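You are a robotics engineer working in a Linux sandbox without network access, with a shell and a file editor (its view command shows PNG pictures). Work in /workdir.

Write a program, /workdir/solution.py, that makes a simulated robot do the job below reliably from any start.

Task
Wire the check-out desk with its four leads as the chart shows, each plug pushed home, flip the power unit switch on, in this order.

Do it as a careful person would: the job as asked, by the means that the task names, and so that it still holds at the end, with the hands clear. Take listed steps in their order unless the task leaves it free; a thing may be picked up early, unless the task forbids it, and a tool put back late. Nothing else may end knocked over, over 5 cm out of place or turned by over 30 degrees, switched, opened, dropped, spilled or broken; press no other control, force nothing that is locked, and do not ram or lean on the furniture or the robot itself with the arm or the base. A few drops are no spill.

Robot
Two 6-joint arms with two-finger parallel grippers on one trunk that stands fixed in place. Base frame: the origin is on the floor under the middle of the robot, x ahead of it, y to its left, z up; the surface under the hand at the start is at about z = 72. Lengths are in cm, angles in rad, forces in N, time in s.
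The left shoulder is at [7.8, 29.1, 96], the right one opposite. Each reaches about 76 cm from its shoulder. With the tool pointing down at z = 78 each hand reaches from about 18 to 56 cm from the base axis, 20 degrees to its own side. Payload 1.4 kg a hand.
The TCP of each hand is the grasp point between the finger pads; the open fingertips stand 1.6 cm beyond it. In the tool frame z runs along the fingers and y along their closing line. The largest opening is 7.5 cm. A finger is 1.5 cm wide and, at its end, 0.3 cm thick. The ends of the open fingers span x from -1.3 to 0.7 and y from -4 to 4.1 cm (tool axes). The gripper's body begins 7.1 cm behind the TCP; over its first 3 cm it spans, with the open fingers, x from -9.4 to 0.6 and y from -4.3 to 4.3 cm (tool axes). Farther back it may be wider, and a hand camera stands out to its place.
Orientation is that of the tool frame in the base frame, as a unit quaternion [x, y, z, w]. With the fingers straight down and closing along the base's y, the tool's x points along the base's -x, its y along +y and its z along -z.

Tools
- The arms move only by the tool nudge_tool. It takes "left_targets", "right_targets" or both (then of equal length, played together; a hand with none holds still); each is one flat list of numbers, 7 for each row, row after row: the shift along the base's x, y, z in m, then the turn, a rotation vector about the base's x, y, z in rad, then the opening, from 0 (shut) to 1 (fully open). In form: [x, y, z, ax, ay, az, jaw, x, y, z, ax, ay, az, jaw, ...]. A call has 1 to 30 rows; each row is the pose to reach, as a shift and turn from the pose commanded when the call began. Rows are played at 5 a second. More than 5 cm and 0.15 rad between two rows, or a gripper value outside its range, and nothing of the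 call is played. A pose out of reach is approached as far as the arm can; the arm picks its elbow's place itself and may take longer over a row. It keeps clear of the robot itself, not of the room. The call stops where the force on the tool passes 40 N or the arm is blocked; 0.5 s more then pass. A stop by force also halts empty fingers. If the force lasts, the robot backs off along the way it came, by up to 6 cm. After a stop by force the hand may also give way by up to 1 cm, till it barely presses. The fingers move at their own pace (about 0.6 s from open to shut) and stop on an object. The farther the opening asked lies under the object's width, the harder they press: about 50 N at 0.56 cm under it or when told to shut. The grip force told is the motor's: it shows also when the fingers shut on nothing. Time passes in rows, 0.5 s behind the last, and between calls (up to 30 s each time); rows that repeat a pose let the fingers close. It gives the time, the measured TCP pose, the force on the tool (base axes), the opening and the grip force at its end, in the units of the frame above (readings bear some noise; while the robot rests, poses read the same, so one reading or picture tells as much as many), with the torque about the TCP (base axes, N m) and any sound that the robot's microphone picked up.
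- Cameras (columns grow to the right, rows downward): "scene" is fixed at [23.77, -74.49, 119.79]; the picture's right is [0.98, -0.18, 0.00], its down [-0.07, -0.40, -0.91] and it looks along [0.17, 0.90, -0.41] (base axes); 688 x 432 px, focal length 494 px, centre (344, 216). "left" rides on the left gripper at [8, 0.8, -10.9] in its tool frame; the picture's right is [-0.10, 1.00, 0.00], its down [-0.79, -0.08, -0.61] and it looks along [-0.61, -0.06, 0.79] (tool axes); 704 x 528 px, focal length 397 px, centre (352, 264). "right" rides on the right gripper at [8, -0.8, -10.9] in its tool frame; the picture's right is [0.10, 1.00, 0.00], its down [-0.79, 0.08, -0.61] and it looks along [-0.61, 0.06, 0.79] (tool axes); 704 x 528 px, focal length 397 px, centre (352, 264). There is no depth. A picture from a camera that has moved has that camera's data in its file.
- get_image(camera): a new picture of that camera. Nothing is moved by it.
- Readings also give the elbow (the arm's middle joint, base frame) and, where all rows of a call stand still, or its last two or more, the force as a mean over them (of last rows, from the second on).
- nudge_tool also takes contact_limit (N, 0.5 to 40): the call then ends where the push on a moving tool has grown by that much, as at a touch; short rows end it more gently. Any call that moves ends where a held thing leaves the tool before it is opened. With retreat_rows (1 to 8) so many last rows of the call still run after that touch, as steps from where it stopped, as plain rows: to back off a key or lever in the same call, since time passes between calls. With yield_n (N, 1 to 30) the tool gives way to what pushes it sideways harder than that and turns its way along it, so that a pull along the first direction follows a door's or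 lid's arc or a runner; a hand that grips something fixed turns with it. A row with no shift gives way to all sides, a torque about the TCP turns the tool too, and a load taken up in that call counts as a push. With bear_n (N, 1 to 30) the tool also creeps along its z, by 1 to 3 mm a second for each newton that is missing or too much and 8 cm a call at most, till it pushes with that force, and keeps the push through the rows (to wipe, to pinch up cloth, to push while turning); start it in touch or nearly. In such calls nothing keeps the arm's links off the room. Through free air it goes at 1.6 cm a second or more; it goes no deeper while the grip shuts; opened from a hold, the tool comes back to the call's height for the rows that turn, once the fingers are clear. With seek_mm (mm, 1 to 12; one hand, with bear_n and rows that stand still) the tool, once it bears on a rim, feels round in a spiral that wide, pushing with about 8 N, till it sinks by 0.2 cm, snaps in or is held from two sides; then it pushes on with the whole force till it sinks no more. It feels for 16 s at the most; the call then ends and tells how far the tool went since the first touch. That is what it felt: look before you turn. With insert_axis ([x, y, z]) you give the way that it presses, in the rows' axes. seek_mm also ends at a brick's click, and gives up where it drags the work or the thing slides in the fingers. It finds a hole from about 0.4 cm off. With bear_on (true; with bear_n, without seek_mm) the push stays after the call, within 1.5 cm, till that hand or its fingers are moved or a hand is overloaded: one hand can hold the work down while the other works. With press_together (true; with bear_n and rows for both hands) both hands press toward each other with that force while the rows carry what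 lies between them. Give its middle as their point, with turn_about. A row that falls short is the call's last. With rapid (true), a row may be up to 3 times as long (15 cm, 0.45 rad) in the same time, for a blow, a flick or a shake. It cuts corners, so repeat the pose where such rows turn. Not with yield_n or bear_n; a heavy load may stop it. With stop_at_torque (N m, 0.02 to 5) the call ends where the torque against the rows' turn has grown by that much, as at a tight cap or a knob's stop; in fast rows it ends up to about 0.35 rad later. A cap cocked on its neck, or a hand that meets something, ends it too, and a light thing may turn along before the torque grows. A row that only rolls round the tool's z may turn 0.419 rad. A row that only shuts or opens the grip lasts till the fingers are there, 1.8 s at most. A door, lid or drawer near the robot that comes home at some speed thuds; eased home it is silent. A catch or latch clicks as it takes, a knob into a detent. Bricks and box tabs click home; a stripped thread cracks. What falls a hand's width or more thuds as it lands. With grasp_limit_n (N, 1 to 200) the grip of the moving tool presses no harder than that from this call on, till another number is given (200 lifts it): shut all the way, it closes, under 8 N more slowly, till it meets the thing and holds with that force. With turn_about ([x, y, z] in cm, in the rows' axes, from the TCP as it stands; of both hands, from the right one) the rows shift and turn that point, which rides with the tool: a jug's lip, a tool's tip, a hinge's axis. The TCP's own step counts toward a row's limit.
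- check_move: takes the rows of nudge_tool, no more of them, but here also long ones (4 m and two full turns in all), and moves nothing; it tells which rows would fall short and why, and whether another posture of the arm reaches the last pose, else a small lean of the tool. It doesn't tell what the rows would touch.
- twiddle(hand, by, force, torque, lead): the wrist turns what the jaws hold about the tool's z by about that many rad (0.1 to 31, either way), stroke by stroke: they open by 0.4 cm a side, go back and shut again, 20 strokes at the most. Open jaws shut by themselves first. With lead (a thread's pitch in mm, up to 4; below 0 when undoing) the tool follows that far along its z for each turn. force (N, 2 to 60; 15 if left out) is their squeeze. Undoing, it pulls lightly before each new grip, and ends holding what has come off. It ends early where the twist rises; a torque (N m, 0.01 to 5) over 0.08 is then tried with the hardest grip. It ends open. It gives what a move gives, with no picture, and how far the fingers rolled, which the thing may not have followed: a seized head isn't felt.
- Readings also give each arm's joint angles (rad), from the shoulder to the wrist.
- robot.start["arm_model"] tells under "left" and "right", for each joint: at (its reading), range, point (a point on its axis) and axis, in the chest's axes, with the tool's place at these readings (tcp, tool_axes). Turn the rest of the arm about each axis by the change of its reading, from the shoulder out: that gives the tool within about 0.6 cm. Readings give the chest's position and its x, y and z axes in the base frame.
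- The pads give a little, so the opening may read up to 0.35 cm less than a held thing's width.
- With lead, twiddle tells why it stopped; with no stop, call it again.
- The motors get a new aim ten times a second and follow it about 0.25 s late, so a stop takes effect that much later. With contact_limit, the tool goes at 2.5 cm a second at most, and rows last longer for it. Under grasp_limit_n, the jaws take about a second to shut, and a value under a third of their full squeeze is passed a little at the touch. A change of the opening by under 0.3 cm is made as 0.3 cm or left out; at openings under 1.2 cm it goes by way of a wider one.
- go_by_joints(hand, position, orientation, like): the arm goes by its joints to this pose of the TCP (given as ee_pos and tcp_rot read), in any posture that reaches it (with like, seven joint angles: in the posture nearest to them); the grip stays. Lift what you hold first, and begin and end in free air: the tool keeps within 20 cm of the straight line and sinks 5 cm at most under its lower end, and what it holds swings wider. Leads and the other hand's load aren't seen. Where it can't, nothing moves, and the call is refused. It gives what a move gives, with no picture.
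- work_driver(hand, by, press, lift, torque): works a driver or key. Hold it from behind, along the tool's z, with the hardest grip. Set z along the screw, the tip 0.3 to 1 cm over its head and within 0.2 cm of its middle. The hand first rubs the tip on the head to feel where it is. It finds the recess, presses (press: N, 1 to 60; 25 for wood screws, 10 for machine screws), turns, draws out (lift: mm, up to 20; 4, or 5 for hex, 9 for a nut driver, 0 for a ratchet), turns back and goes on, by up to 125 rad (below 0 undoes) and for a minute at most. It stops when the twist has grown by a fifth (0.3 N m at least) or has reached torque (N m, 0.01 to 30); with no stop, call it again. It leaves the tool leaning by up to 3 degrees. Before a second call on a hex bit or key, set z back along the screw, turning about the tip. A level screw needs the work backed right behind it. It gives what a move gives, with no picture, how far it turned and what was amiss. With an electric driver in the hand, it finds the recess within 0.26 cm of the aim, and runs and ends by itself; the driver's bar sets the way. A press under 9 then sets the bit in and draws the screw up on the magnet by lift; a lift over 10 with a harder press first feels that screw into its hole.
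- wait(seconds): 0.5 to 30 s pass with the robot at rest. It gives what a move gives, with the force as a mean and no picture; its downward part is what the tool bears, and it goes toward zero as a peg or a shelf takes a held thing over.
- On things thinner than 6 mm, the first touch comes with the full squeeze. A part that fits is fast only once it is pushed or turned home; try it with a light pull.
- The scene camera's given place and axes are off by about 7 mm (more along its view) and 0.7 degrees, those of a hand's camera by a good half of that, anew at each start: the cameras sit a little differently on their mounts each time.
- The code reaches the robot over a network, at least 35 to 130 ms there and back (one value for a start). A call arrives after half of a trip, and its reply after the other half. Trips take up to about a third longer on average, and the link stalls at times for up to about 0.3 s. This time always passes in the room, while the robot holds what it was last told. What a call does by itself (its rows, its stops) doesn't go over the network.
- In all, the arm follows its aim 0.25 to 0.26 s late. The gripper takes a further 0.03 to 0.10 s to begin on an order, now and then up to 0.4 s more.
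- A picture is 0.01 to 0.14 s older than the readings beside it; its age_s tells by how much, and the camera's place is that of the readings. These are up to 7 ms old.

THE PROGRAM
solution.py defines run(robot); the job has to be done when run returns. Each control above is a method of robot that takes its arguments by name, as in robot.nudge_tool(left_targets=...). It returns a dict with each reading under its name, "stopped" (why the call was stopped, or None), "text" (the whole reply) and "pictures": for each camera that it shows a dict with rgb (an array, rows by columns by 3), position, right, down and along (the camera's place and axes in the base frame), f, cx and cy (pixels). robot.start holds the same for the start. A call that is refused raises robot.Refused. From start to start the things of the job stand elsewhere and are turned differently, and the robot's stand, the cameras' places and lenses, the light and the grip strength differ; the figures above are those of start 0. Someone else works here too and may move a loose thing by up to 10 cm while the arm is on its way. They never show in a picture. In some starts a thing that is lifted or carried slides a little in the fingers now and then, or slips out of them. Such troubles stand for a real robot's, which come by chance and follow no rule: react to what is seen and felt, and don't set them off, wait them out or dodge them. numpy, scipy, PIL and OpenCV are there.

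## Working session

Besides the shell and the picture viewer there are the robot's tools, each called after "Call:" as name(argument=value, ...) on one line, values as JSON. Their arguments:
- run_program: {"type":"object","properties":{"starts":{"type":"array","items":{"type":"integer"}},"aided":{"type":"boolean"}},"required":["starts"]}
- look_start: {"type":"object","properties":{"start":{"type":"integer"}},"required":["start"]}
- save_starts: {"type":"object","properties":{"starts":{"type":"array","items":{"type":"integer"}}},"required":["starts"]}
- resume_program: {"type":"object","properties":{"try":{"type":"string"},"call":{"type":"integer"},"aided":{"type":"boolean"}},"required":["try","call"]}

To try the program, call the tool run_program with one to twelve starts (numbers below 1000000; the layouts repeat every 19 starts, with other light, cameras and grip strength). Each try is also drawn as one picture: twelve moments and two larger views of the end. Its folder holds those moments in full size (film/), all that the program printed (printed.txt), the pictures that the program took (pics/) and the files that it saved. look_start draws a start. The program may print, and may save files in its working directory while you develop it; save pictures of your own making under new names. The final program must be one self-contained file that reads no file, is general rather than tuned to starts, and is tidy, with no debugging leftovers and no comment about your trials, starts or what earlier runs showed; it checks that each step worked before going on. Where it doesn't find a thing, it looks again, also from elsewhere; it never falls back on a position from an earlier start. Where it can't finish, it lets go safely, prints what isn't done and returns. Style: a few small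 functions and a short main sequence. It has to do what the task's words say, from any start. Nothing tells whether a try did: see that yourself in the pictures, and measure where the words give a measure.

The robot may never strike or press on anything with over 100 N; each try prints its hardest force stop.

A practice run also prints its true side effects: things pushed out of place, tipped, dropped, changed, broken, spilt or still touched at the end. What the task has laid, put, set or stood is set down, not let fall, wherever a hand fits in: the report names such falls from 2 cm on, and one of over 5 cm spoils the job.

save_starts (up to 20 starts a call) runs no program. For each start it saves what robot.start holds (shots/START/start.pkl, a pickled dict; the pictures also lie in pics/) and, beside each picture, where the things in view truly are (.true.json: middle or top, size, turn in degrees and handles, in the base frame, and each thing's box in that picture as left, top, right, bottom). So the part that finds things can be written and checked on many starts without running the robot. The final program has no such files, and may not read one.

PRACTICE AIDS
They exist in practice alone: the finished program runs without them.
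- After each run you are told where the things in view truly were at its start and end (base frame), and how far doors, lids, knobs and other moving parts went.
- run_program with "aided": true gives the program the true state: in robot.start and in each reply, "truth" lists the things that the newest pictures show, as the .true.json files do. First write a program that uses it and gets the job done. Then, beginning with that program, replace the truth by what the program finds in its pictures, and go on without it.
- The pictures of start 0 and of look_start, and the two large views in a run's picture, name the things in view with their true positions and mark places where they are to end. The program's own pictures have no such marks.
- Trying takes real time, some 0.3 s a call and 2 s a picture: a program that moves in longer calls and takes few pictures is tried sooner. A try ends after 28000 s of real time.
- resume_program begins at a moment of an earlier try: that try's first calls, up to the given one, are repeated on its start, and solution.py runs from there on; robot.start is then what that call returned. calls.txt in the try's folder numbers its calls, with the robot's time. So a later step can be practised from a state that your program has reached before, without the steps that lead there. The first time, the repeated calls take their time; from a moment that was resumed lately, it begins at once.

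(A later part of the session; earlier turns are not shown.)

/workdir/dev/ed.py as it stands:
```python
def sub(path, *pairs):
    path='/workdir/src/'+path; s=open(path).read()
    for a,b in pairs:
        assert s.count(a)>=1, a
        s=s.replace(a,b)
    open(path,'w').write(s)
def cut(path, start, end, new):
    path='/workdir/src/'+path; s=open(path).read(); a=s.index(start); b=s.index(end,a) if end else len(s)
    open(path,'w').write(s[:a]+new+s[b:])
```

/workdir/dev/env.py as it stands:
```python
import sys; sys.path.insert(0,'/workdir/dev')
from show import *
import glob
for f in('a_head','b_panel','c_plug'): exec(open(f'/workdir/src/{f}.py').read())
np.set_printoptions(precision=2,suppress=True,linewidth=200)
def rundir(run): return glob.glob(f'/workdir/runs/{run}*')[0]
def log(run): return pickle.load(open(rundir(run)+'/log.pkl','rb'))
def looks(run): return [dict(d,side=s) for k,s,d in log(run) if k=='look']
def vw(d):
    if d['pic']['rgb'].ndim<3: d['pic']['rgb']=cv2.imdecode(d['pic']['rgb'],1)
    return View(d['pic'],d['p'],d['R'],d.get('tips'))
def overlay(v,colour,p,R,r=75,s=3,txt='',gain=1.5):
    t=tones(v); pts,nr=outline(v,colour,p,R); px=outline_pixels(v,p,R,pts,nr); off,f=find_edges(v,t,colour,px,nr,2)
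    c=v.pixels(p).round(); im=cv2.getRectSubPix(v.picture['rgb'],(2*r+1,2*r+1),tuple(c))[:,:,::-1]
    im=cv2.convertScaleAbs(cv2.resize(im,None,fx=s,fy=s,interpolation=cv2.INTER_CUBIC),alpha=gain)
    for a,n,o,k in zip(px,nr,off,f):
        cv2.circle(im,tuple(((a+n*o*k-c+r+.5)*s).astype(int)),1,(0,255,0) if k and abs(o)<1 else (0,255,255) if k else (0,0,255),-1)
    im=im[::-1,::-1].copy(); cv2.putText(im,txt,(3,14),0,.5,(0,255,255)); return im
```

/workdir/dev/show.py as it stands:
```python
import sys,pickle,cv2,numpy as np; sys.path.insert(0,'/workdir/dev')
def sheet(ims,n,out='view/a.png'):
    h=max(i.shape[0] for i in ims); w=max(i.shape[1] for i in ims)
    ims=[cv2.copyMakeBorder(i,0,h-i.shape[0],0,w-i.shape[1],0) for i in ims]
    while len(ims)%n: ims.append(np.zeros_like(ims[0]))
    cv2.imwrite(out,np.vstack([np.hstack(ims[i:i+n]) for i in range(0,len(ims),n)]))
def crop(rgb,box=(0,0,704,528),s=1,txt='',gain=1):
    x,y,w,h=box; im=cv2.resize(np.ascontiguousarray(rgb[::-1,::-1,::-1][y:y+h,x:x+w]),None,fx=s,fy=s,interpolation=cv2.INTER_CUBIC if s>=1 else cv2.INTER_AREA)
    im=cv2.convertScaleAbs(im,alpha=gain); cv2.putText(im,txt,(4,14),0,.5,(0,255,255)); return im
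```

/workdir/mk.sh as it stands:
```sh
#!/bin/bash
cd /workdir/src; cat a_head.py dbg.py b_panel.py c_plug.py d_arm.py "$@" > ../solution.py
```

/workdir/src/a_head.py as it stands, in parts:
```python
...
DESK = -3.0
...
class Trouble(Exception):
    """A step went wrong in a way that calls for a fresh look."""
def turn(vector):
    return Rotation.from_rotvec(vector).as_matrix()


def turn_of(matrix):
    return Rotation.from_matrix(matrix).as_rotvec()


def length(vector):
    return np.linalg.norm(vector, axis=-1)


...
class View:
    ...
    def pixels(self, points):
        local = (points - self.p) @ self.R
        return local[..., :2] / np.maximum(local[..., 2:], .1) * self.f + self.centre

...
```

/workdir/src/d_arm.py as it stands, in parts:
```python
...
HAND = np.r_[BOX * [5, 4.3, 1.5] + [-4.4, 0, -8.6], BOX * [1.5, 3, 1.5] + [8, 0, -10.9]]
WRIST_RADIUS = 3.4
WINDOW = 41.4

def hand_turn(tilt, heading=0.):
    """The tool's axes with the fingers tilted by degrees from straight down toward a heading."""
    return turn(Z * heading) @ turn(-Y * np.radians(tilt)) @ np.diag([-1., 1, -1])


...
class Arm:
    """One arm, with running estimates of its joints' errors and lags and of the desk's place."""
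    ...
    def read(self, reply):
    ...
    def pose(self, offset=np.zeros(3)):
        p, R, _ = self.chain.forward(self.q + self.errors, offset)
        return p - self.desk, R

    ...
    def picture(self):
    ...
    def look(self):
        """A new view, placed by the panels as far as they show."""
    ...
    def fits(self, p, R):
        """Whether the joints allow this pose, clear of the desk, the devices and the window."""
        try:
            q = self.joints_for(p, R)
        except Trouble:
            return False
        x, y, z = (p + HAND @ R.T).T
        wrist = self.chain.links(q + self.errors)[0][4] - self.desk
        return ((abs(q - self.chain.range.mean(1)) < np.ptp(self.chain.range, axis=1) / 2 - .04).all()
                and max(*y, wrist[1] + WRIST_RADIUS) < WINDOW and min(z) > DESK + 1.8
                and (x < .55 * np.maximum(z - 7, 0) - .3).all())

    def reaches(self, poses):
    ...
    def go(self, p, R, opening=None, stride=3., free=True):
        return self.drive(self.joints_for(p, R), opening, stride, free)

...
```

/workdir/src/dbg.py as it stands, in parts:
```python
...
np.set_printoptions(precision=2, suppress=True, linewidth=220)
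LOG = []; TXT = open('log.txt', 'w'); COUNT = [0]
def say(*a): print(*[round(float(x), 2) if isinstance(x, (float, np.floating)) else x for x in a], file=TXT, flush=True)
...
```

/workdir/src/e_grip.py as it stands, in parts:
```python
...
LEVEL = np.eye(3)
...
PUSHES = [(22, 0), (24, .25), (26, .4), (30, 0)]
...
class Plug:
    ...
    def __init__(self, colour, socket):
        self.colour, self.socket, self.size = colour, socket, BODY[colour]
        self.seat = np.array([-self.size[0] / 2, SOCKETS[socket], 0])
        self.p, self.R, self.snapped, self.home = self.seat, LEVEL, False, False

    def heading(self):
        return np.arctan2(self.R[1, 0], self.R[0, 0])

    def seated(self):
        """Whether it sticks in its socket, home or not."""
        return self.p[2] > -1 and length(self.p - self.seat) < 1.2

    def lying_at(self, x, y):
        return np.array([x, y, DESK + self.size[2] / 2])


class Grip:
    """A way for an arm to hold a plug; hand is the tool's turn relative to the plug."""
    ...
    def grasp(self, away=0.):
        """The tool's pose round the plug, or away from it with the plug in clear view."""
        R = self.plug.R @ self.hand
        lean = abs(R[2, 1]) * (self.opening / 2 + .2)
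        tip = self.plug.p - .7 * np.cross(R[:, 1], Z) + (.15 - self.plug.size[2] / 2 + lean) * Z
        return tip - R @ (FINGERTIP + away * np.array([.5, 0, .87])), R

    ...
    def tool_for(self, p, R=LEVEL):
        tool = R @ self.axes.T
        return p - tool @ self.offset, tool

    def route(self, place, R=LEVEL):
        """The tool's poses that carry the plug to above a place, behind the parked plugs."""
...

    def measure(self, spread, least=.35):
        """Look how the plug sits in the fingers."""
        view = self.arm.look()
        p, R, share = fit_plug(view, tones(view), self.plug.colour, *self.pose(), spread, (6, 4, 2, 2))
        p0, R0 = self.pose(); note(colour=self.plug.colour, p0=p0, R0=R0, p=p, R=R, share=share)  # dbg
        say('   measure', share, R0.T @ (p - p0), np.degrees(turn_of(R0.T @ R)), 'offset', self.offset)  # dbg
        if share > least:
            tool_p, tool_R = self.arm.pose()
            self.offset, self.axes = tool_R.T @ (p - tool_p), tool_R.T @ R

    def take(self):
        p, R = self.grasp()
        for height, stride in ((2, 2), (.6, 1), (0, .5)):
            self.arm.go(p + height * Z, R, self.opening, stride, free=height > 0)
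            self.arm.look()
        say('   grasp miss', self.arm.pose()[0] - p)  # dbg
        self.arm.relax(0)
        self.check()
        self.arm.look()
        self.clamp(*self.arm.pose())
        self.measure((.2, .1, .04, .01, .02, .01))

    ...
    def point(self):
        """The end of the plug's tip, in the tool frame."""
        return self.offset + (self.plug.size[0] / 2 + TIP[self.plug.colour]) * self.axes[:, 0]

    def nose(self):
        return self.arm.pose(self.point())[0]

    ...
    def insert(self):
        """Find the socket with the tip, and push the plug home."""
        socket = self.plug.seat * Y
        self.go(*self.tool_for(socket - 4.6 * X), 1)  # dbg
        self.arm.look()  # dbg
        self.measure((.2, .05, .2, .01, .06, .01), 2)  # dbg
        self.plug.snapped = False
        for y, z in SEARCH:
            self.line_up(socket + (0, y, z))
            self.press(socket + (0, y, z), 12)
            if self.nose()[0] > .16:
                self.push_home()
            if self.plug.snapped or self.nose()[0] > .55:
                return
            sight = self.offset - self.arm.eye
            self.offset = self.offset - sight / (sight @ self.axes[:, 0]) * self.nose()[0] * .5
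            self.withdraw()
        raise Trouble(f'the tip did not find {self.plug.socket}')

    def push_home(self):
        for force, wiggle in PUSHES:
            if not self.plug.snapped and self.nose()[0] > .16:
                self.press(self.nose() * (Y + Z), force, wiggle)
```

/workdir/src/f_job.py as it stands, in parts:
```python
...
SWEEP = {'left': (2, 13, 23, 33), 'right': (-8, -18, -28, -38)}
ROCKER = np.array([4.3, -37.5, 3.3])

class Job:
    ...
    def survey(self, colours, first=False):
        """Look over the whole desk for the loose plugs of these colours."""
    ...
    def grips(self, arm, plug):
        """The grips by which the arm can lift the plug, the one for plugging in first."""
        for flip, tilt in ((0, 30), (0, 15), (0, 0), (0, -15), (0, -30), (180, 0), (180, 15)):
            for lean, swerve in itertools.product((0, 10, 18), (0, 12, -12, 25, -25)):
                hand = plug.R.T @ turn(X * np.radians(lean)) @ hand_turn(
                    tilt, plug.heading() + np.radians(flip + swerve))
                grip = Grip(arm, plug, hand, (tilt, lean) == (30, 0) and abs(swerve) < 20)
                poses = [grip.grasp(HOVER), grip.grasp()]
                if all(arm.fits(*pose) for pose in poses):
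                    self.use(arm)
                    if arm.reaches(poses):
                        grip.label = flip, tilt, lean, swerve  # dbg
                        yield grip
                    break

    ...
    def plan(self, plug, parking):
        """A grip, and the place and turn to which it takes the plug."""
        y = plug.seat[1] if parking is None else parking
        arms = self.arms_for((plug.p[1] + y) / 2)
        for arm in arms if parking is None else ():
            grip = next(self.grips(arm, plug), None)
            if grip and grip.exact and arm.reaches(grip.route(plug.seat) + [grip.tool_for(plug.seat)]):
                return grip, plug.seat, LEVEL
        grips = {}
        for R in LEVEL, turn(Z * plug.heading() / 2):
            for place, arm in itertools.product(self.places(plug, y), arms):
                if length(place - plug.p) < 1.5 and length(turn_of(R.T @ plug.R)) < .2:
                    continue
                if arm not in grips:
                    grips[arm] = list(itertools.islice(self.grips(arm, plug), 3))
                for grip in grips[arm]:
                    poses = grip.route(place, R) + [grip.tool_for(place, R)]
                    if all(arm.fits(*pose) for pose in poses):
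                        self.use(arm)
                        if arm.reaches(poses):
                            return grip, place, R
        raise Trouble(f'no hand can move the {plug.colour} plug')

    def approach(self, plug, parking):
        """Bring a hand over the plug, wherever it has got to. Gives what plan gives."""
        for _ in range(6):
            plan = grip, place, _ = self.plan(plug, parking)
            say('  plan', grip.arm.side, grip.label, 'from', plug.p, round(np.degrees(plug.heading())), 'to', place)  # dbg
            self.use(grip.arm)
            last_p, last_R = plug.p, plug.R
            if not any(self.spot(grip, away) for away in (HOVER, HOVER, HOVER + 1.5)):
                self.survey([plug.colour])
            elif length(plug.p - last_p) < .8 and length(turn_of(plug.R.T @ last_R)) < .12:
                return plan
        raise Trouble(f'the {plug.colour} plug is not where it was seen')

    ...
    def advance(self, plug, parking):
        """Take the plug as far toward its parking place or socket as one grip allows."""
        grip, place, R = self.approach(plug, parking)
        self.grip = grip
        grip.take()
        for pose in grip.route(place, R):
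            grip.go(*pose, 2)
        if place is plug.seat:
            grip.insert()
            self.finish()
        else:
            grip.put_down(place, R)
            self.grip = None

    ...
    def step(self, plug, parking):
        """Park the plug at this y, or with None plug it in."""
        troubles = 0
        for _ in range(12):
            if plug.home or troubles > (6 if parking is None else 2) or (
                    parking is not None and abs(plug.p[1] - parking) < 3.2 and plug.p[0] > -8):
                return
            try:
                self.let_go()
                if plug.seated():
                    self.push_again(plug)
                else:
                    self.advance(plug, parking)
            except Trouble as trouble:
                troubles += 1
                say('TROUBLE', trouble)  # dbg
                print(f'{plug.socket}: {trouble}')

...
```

View /workdir/view/a.png

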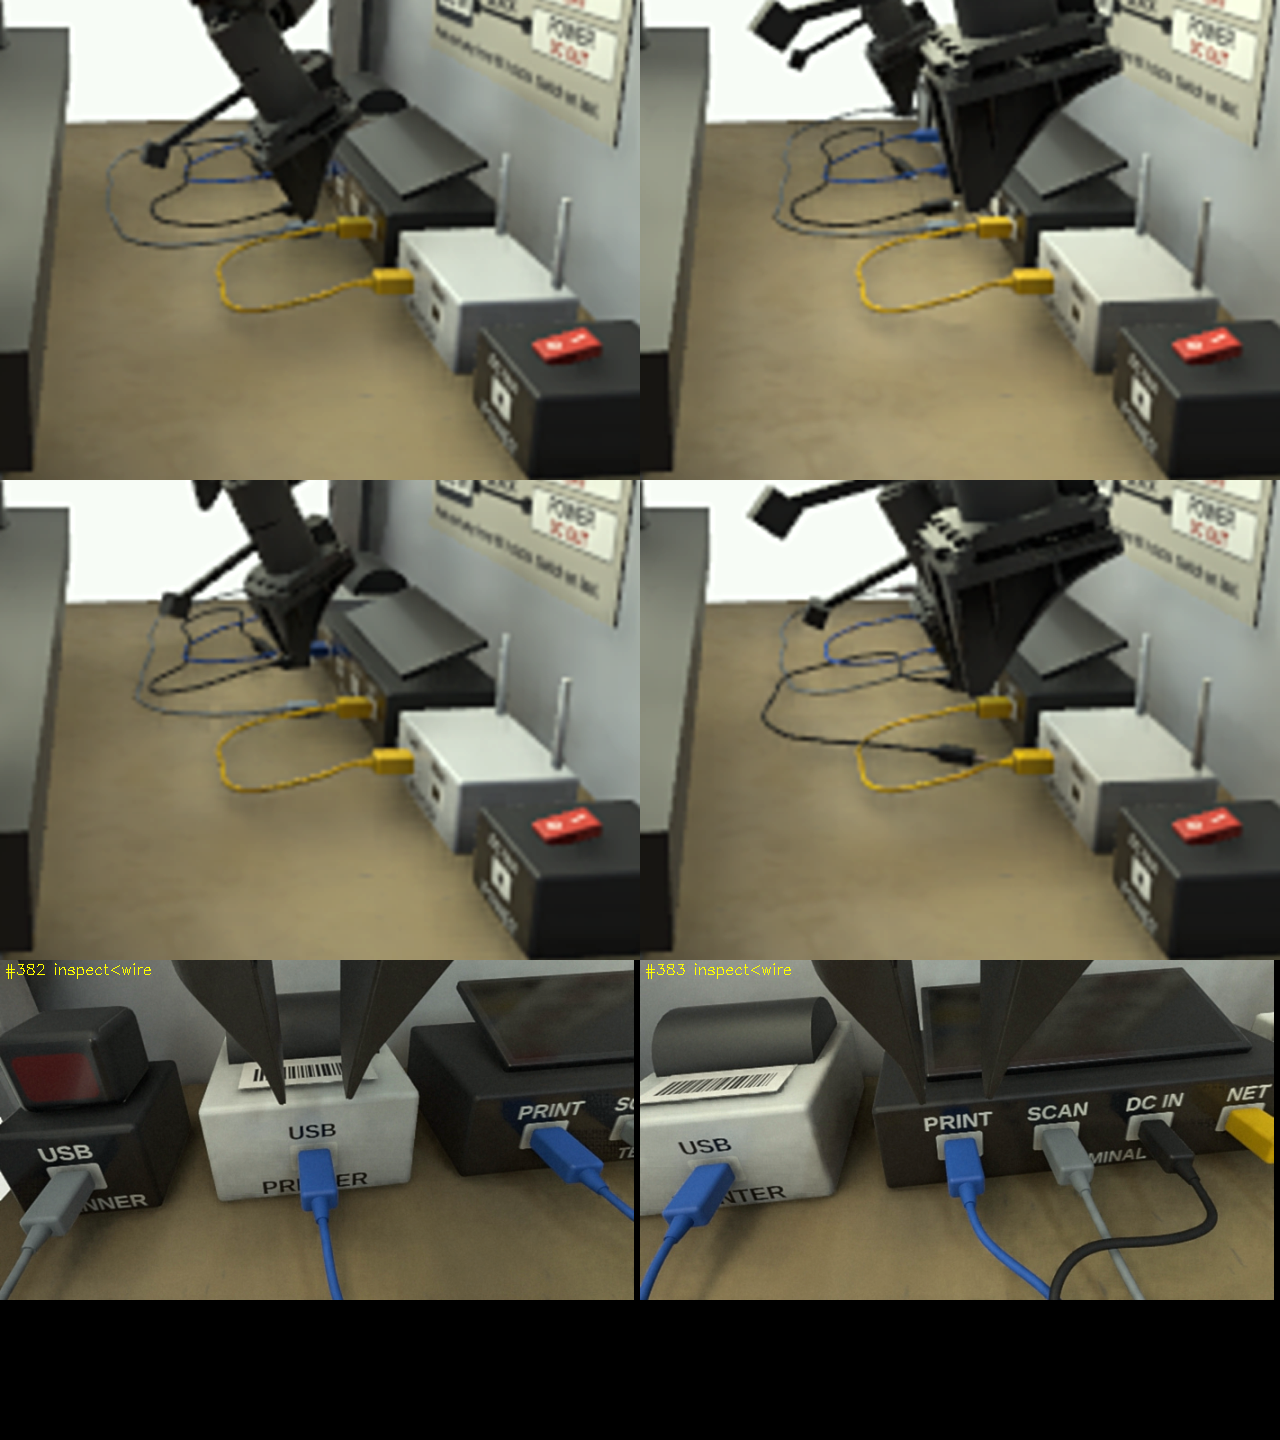

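```bash
cd /workdir && cat > dev/ins.py <<'E'
import sys,glob,re,numpy as np
rows=[]
for d in sorted(sum([glob.glob(f'/workdir/runs/{a}*') for a in sys.argv[1:]],[])):
    step=''; cur=None; ms=[]
    for l in open(d+'/log.txt'):
        if l.startswith('STEP'): step=l[5:].split(' None')[0].replace('TERMINAL ','')
        v=[float(a) for a in re.findall(r'-?\d+\.\d*',l)]
        if l.startswith('   measure'): ms=ms[-1:]+[v]
        if l.startswith('   pressed'):
            f=int(l.split()[1])
            if f==12: cur=dict(run=d.split('/')[-1].replace('_start','/'),step=step,first=v,ms=ms,res=[]); rows.append(cur)
            elif cur: cur['res'].append((f,v,'snap' in l))
by={}
for r in rows:
    out='miss' if not r['res'] else ('ok%d'%r['res'][-1][0] if r['res'][-1][2] else 'JAM')
    by.setdefault((r['step'],out),[]).append(r)
for k in sorted(by):
    F=np.array([r['first'][:6] for r in by[k]]); np.set_printoptions(precision=2,suppress=True,linewidth=200)
    print(k,len(F),'x',F[:,0][:9],'y',F[:,1][:9],'z',F[:,2][:9])
E
python dev/ins.py 012; python -c "
import json,glob
d=json.load(open(sorted(glob.glob('shots/0/**/*scene*.true.json',recursive=True))[0]))
for t in (d if isinstance(d,list) else d.get('things',d)): print(str(t)[:170])"
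```

```text
('DC IN', 'JAM') 1 x [0.17] y [0.19] z [-0.42]
('DC IN', 'miss') 1 x [0.13] y [0.19] z [-0.31]
('DC IN', 'ok22') 6 x [0.57 0.52 0.57 0.44 0.38 0.4 ] y [ 0.    0.   -0.01  0.01 -0.    0.03] z [-0.06 -0.05 -0.06  0.11 -0.1  -0.09]
('NET', 'miss') 1 x [0.08] y [-0.17] z [-0.2]
('NET', 'ok22') 6 x [0.85 0.76 0.84 0.84 0.9  0.79] y [0.01 0.06 0.05 0.01 0.06 0.02] z [-0.05 -0.05 -0.04 -0.06 -0.06 -0.05]
('POWER DC OUT', 'ok22') 7 x [0.51 0.83 0.79 0.52 0.59 0.53 0.5 ] y [-0.04  0.05  0.07 -0.03 -0.03 -0.01 -0.02] z [-0.04 -0.08  0.06 -0.03 -0.09 -0.02 -0.03]
('PRINT', 'miss') 1 x [0.07] y [-0.13] z [-0.31]
('PRINT', 'ok22') 6 x [0.47 0.4  0.48 0.46 0.45 0.45] y [0.03 0.02 0.01 0.01 0.03 0.  ] z [-0.   -0.07 -0.08 -0.1  -0.08 -0.08]
('PRINTER USB', 'ok22') 6 x [0.41 0.47 0.48 0.41 0.4  0.49] y [0.04 0.03 0.03 0.01 0.05 0.03] z [-0.05 -0.07 -0.08 -0.07 -0.06 -0.09]
('ROUTER LAN', 'ok22') 5 x [0.88 0.94 0.89 0.92 0.9 ] y [ 0.05  0.06 -0.04  0.06  0.04] z [-0.06 -0.06 -0.06 -0.04 -0.07]
('ROUTER LAN', 'ok24') 1 x [0.74] y [0.05] z [-0.14]
('SCAN', 'ok22') 6 x [0.42 0.5  0.3  0.47 0.4  0.44] y [-0.04  0.04 -0.05  0.01 -0.02  0.01] z [-0.06 -0.1  -0.24 -0.07 -0.04 -0.08]
('SCANNER USB', 'JAM') 3 x [0.34 0.26 0.32] y [-0.02 -0.01 -0.05] z [0.1  0.16 0.14]
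('SCANNER USB', 'miss') 3 x [-0.25 -0.3  -0.14] y [-0.09 -0.07  0.14] z [-0.26 -0.41 -0.27]
('SCANNER USB', 'ok22') 6 x [0.48 0.45 0.53 0.53 0.42 0.42] y [ 0.01  0.02 -0.02  0.03 -0.    0.07] z [-0.05 -0.04 -0.06 -0.04 -0.01 -0.04]
{'name': 'grey lead', 'centre': [27.1, -11.0, 72.2], 'corners': [[35.4, 7.3, 72.6], [22.8, 3.8, 72.2], [26.7, -26.4, 72.2], [39.8, -26.5, 72.6]], 'top_z': 72.6, 'box': [2
{'name': 'grey plug', 'centre': [37.8, 7.6, 72.6], 'size': [1.8, 1.3, 5.1], 'yaw': -83.0, 'tilt': 90, 'foot_top_z': [72.0, 73.3], 'box': [316, 257, 343, 269]}
{'name': 'grey plug', 'centre': [42.1, -26.1, 72.6], 'size': [1.8, 1.3, 5.1], 'yaw': -83.0, 'tilt': 90, 'foot_top_z': [72.0, 73.3], 'box': [385, 374, 423, 394]}
{'name': 'blue lead', 'centre': [35.5, 21.9, 72.3], 'corners': [[40.6, 31.8, 72.6], [34.3, 29.9, 72.2], [35.6, 14.4, 72.2], [42.8, 13.4, 72.6]], 'top_z': 72.7, 'box': [29
{'name': 'blue plug', 'centre': [42.9, 32.1, 72.6], 'size': [1.8, 1.3, 5.1], 'yaw': -83.0, 'tilt': 90, 'foot_top_z': [72.0, 73.3], 'box': [323, 207, 344, 215]}
{'name': 'blue plug', 'centre': [45.1, 13.7, 72.6], 'size': [1.8, 1.3, 5.1], 'yaw': -83.0, 'tilt': 90, 'foot_top_z': [72.0, 73.3], 'box': [348, 240, 372, 251]}
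{'name': 'yellow lead', 'centre': [30.4, -14.8, 72.3], 'corners': [[33.1, -4.2, 72.7], [26.3, -9.0, 72.2], [31.0, -21.7, 72.2], [39.3, -21.1, 72.7]], 'top_z': 72.7, 'box'
{'name': 'yellow plug', 'centre': [35.5, -3.3, 72.7], 'size': [1.8, 1.5, 5.5], 'yaw': -70.0, 'tilt': 90, 'foot_top_z': [72.0, 73.5], 'box': [311, 287, 342, 303]}
{'name': 'yellow plug', 'centre': [41.7, -20.3, 72.7], 'size': [1.8, 1.5, 5.5], 'yaw': -70.0, 'tilt': 90, 'foot_top_z': [72.0, 73.5], 'box': [372, 345, 406, 366]}
{'name': 'black lead', 'centre': [27.4, 31.6, 72.2], 'corners': [[28.6, 46.7, 72.2], [21.6, 17.2, 72.2], [33.7, 12.3, 72.6], [41.8, 45.8, 72.6]], 'top_z': 72.6, 'box': [2
{'name': 'black plug', 'centre': [44.1, 45.3, 72.6], 'size': [1.4, 1.3, 5.2], 'yaw': -104.0, 'tilt': 90, 'foot_top_z': [72.0, 73.3], 'box': [319, 188, 339, 194]}
{'name': 'black plug', 'centre': [36.0, 11.8, 72.6], 'size': [1.4, 1.3, 5.2], 'yaw': -104.0, 'tilt': 90, 'foot_top_z': [72.0, 73.3], 'box': [303, 249, 329, 258]}
{'name': 'power unit switch', 'centre': [53.5, -27.5, 78.3], 'moves': 'turns', 'axis': [0.0, 1.0, 0.0], 'pivot': [53.5, -27.5, 78.1], 'now': -14.0, 'shut_open': [-14.0, 1
```

```bash
cd /workdir && python - <<'E'
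import sys,glob; sys.path.insert(0,'dev')
from env import *
for r in sorted(glob.glob('runs/012*')):
    Lg=pickle.load(open(r+'/log.pkl','rb')); E=[]; n=0; free=False
    for k,s,d in Lg:
        if k=='look': n+=1
        if k=='go': free=d['free'] and d['stride']==2
        if k=='move':
            g=d['rep'][s+'_finger_gap']
            if free and 1.1<g<1.9: E.append((n,*np.degrees(d['aim']-d['q'])))
            free=False
    E=np.array(E); print(r[5:],len(E),'max',abs(E[:,1:]).max(0),'p90',np.percentile(abs(E[:,1:]),90,axis=0),'at',E[abs(E[:,4:]).max(1).argsort()[::-1][:3],0],np.sort(abs(E[:,4:]).max(1))[::-1][:3])
E
cat > dev/cover.py <<'E'
import sys,pickle,numpy as np
src=''.join(open(f'/workdir/src/{f}.py').read() for f in('a_head','dbg','b_panel','c_plug','d_arm','e_grip','f_job')).replace("open('log.txt', 'w')","open('/dev/null','w')")
exec(src)
class Rb: pass
rb=Rb(); rb.start=pickle.load(open('/workdir/shots/0/start.pkl','rb'))
Arm.reaches=lambda s,poses: all(s.fits(*p) and (p[0]-p[1][:,2]*0+s.desk)[0]>20 for p in poses)
Job.use=lambda s,a:None
job=Job(rb)
for a in job.arms: a.desk=np.array([44.2,10,75])
plug=job.plugs['POWER DC OUT']
for o in job.plugs.values(): o.p=o.seat
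for y in map(float,sys.argv[1:]):
  print('y',y)
  for x in (-1.5,-2.5,-3.5,-5,-8,-14):
    s=''
    for h in range(-165,181,15):
        plug.p=plug.lying_at(x,y); plug.R=turn(Z*np.radians(h))
        if x+abs(np.cos(np.radians(h)))*2.5+abs(np.sin(np.radians(h)))*.7>0: s+=' '; continue
        try: r=job.plan(plug,None)
        except Trouble: r=None
        s+='#' if r is None else 'S' if r[1] is plug.seat else '.'
    print('%6.1f'%x,s)
E
time python dev/cover.py -13 15
```

```text
012_start0 52 max [0.53 2.12 1.41 1.5  0.98 0.91] p90 [0.42 1.55 1.24 1.26 0.71 0.78] at [122. 244. 207.] [1.5  1.47 1.39]
012_start13 56 max [2.06 1.81 1.63 3.75 6.33 1.79] p90 [0.52 1.48 1.28 1.29 0.94 0.8 ] at [260. 260. 297.] [6.33 3.8  1.37]
012_start14 57 max [0.62 1.63 1.49 1.39 1.2  1.03] p90 [0.45 1.33 1.15 1.16 0.95 0.84] at [277. 257.  32.] [1.39 1.29 1.26]
012_start15 55 max [1.18 2.14 1.59 1.65 1.3  1.89] p90 [0.66 1.71 1.18 1.26 0.95 1.52] at [301. 301. 335.] [1.89 1.69 1.67]
012_start17 53 max [0.73 2.26 1.62 1.4  1.02 0.97] p90 [0.5  1.68 1.12 1.16 0.74 0.79] at [165.  44. 165.] [1.4  1.37 1.31]
012_start4 51 max [0.57 2.06 1.5  1.51 1.14 1.12] p90 [0.41 1.66 1.21 1.22 0.96 0.9 ] at [140. 179. 189.] [1.51 1.49 1.41]
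y -13.0
  -1.5     ###         ###     
  -2.5   ..#####  S  ####...   
  -3.5 .....###..SSS.###.......
  -5.0 ......SSSSSSSSSSSSS.....
  -8.0 ......SSSSSSSSSSSSSS....
 -14.0 .......SSSSSSSSSSSSSSS..
y 15.0
  -1.5     ###         ###     
  -2.5   ...####  .  ####...   
  -3.5 ......##......###......#
  -5.0 .......................#
  -8.0 ........................
 -14.0 ............SSSSSSS.....
real	4m3.507s
user	4m1.970s
sys	0m0.094s
```

```bash
cd /workdir && rm -f view/a.png && python - <<'E'
import sys,glob; sys.path.insert(0,'dev')
from env import *
L=looks('012_start15'); ims=[]
def draw(i,segs):
    v=vw(L[i]); im=cv2.convertScaleAbs(v.picture['rgb'][:,:,::-1].copy(),alpha=1.4)
    for pts,c in segs:
        px=v.pixels(np.array(pts,float)); cv2.polylines(im,[px.astype(np.int32)],False,c,1)
    return im[::-1,::-1][:400].copy()
def prof(y,P): return ([(x,y,z) for x,z in P],(0,255,255))
def grid(y): return [([(x,y,-3),(x,y,12)],(0,255,0)) for x in (0,4,8,12)]+[([(0,y,z),(12,y,z)],(0,0,255)) for z in (0,3,6,9,12)]
ims=[draw(382,grid(31)),draw(383,grid(15.5)),draw(383+3,grid(-17)),draw(387,grid(-12))]
sheet(ims,2)
E
```

```text
(no output)
```

View /workdir/view/a.png

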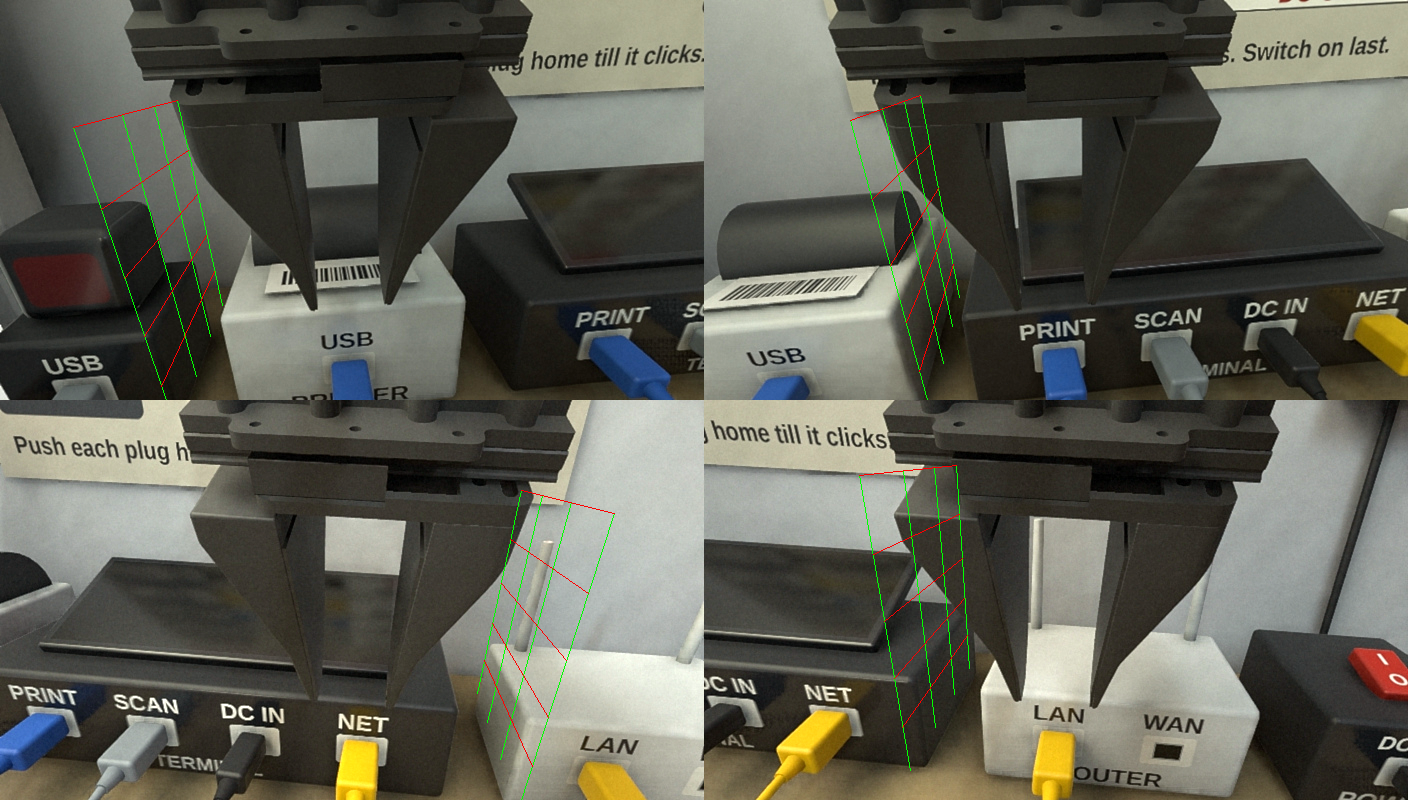

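```bash
cd /workdir && python - <<'E'
import sys; sys.path.insert(0,'dev')
from ed import *
sub('d_arm.py',
("WRIST_RADIUS = 3.4\n","FINGERS = np.array([[0, side * y, z] for side in (-1, 1) for y, z in ((1.9, 1.5), (3.1, -3.5))])\nWRIST_RADIUS = 3.4\n"),
("""        x, y, z = (p + HAND @ R.T).T
""","""        x, y, z = (p + np.r_[HAND, FINGERS] @ R.T).T
        over_devices = np.maximum(z - np.where(y > 13, 7.5, 4), 0)
"""),
("""        return ((abs(q - self.chain.range.mean(1)) < np.ptp(self.chain.range, axis=1) / 2 - .04).all()
                and max(*y, wrist[1] + WRIST_RADIUS) < WINDOW and min(z) > DESK + 1.8
                and (x < .55 * np.maximum(z - 7, 0) - .3).all())
""","""        low, high = self.chain.range.T
        return (min(*(q - low), *(high - q)) > .04 and max(*y, wrist[1] + WRIST_RADIUS) < WINDOW
                and min(z[:len(HAND)]) > DESK + 1.8
                and (x < np.minimum(.9 * over_devices, 6.5) - .3).all())

    def strain(self):
        \"\"\"How far the soft wrist is bent off its aim, in degrees.\"\"\"
        return np.degrees(abs(self.aim - self.q)[3:].max())
"""))
sub('e_grip.py',
("""        self.p, self.R, self.snapped, self.home = self.seat, LEVEL, False, False
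""","""        self.p, self.R, self.snapped, self.home = self.seat, LEVEL, False, False
        self.setbacks = 0
"""),
("""    def measure(self""","""    def carry(self, place, R):
        \"\"\"Follow the route in short steps, and stop where a cord holds the hand back.\"\"\"
        for end_p, end_R in self.route(place, R):
            start_p, start_R = self.arm.pose()
            count = int(length(end_p - start_p) / 4.5) + 1
            for part in np.arange(1, count + 1) / count:
                self.go(start_p + part * (end_p - start_p),
                        turn(part * turn_of(end_R @ start_R.T)) @ start_R, 2)
                if self.arm.strain() > 3 + self.plug.setbacks:
                    raise Trouble(f'a cord holds the {self.plug.colour} plug back')

    def measure(self"""),
("""        p, R = self.grasp()
        for height""","""        \"\"\"Close the fingers on the plug; after a setback, with one of them hard by its side.\"\"\"
        p, R = self.grasp()
        p = p + (0, .45, -.45)[self.plug.setbacks % 3] * R[:, 1] * (not self.plug.seated())
        for height"""),
("""            if self.plug.snapped or self.nose()[0] > .55:
                return
""","""            if self.plug.snapped or self.nose()[0] > .55:
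                return
            if self.nose()[0] > .3:
                raise Trouble(f'the plug jams in {self.plug.socket}')
"""),
("""    def push_home(self):
        for force, wiggle in PUSHES:
            if not self.plug.snapped and self.nose()[0] > .16:
""","""    def level(self):
        \"\"\"Level a plug whose tip is in the socket yet seems off it, as it is pitched in the fingers.\"\"\"
        lever, off = length(self.point() - self.offset), self.nose()[2] + .06
        if .1 < abs(off) < .3:
            self.axes = self.axes @ turn(Y * off / lever)
            self.go(*self.tool_for(self.nose() - lever * X), .3, free=False)
            self.arm.look()
            say('   level', off, self.nose() - self.plug.seat * Y, np.degrees(turn_of(self.pose()[1])))  # dbg

    def push_home(self):
        for force, wiggle in PUSHES:
            if not self.plug.snapped and self.nose()[0] > .16:
                if wiggle:
                    self.level()
"""))
sub('f_job.py',
("""        for flip, tilt in ((0, 30), (0, 15), (0, 0), (0, -15), (0, -30), (180, 0), (180, 15)):
            for lean, swerve in itertools.product((0, 10, 18), (0, 12, -12, 25, -25)):
                hand = plug.R.T @ turn(X * np.radians(lean)) @ hand_turn(
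                    tilt, plug.heading() + np.radians(flip + swerve))
                grip = Grip(arm, plug, hand, (tilt, lean) == (30, 0) and abs(swerve) < 20)
""","""        for (flip, tilt), swerves in [(stance, swerves) for swerves in SWERVES for stance in STANCES]:
            for lean, swerve in itertools.product(LEANS, swerves):
                hand = plug.R.T @ turn(np.radians(lean)) @ hand_turn(
                    tilt, plug.heading() + np.radians(flip + swerve))
                exact = (flip, tilt) == STANCES[0] and not any(lean) and abs(swerve) < 20
                grip = Grip(arm, plug, hand, exact)
"""),
("ROCKER = np","""# degrees by which a hand may be turned round and tilted, leant off the window or the panels,
# and set askew to a plug
STANCES = [(0, 30), (0, 15), (0, 0), (0, -15), (0, -30), (0, 40), (180, 0), (180, 15), (180, 30)]
LEANS = [0 * X, 10 * X, 18 * X, -18 * Y]
SWERVES = [(0, 12, -12, 25, -25), (40, -40)]
ROCKER = np"""),
("""        raise Trouble(f'no hand can move the {plug.colour} plug')
""","""        self.survey([plug.colour])
        raise Trouble(f'no hand can move the {plug.colour} plug')
"""),
("""        for pose in grip.route(place, R):
            grip.go(*pose, 2)
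""","""        grip.carry(place, R)
"""),
("""        troubles = 0
        for _ in range(12):
            if plug.home or troubles > (6 if parking is None else 2) or (""","""        plug.setbacks = 0
        for _ in range(14):
            if plug.home or plug.setbacks > (6 if parking is None else 3) or ("""),
("troubles += 1","plug.setbacks += 1"))
E
sed -i 's/^Job.use=/Job.survey=lambda s,c:None\nJob.use=/' dev/cover.py; ./mk.sh e_grip.py f_job.py; (python dev/cover.py -13 > /tmp/c1 & python dev/cover.py 15 > /tmp/c2 & python dev/cover.py 34 >/tmp/c3 &  python dev/cover.py -38 >/tmp/c4; wait); cat /tmp/c[1-4]; nproc
```

```text
Still running in the background as job /tmp/bash_jobs.1000/d9951484068e (pid 3466).
```

```bash
cat /tmp/bash_jobs.1000/d9951484068e/stdout /tmp/bash_jobs.1000/d9951484068e/stderr
```

```text
y -13.0
  -1.5     ...         ...     
  -2.5   ....SSS  S  SSS....   
  -3.5 ......SSSSSSSSSSSS......
  -5.0 ......SSSSSSSSSSSSS.....
  -8.0 ......SSSSSSSSSSSSSS....
 -14.0 .......SSSSSSSSSSSSSSS..
y 15.0
  -1.5     ...         ...     
  -2.5   .......  .  .......   
  -3.5 ........................
  -5.0 ........................
  -8.0 ........................
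 -14.0 ............SSSSSSS.....
y 34.0
  -1.5     ###         ..#     
  -2.5   .......  .  .......   
  -3.5 ........................
  -5.0 ........................
  -8.0 ........................
 -14.0 ........................
y -38.0
  -1.5     ...         ..#     
  -2.5   ....SSS  S  SSS....   
  -3.5 .....SSSSSSSSSSSSS......
  -5.0 ....SSSSSSSSSSSSSSS.....
  -8.0 ....SSSSSSSSSSSSSSS.....
 -14.0 ....SSSSSSSSSSSSSSS.....
2
```

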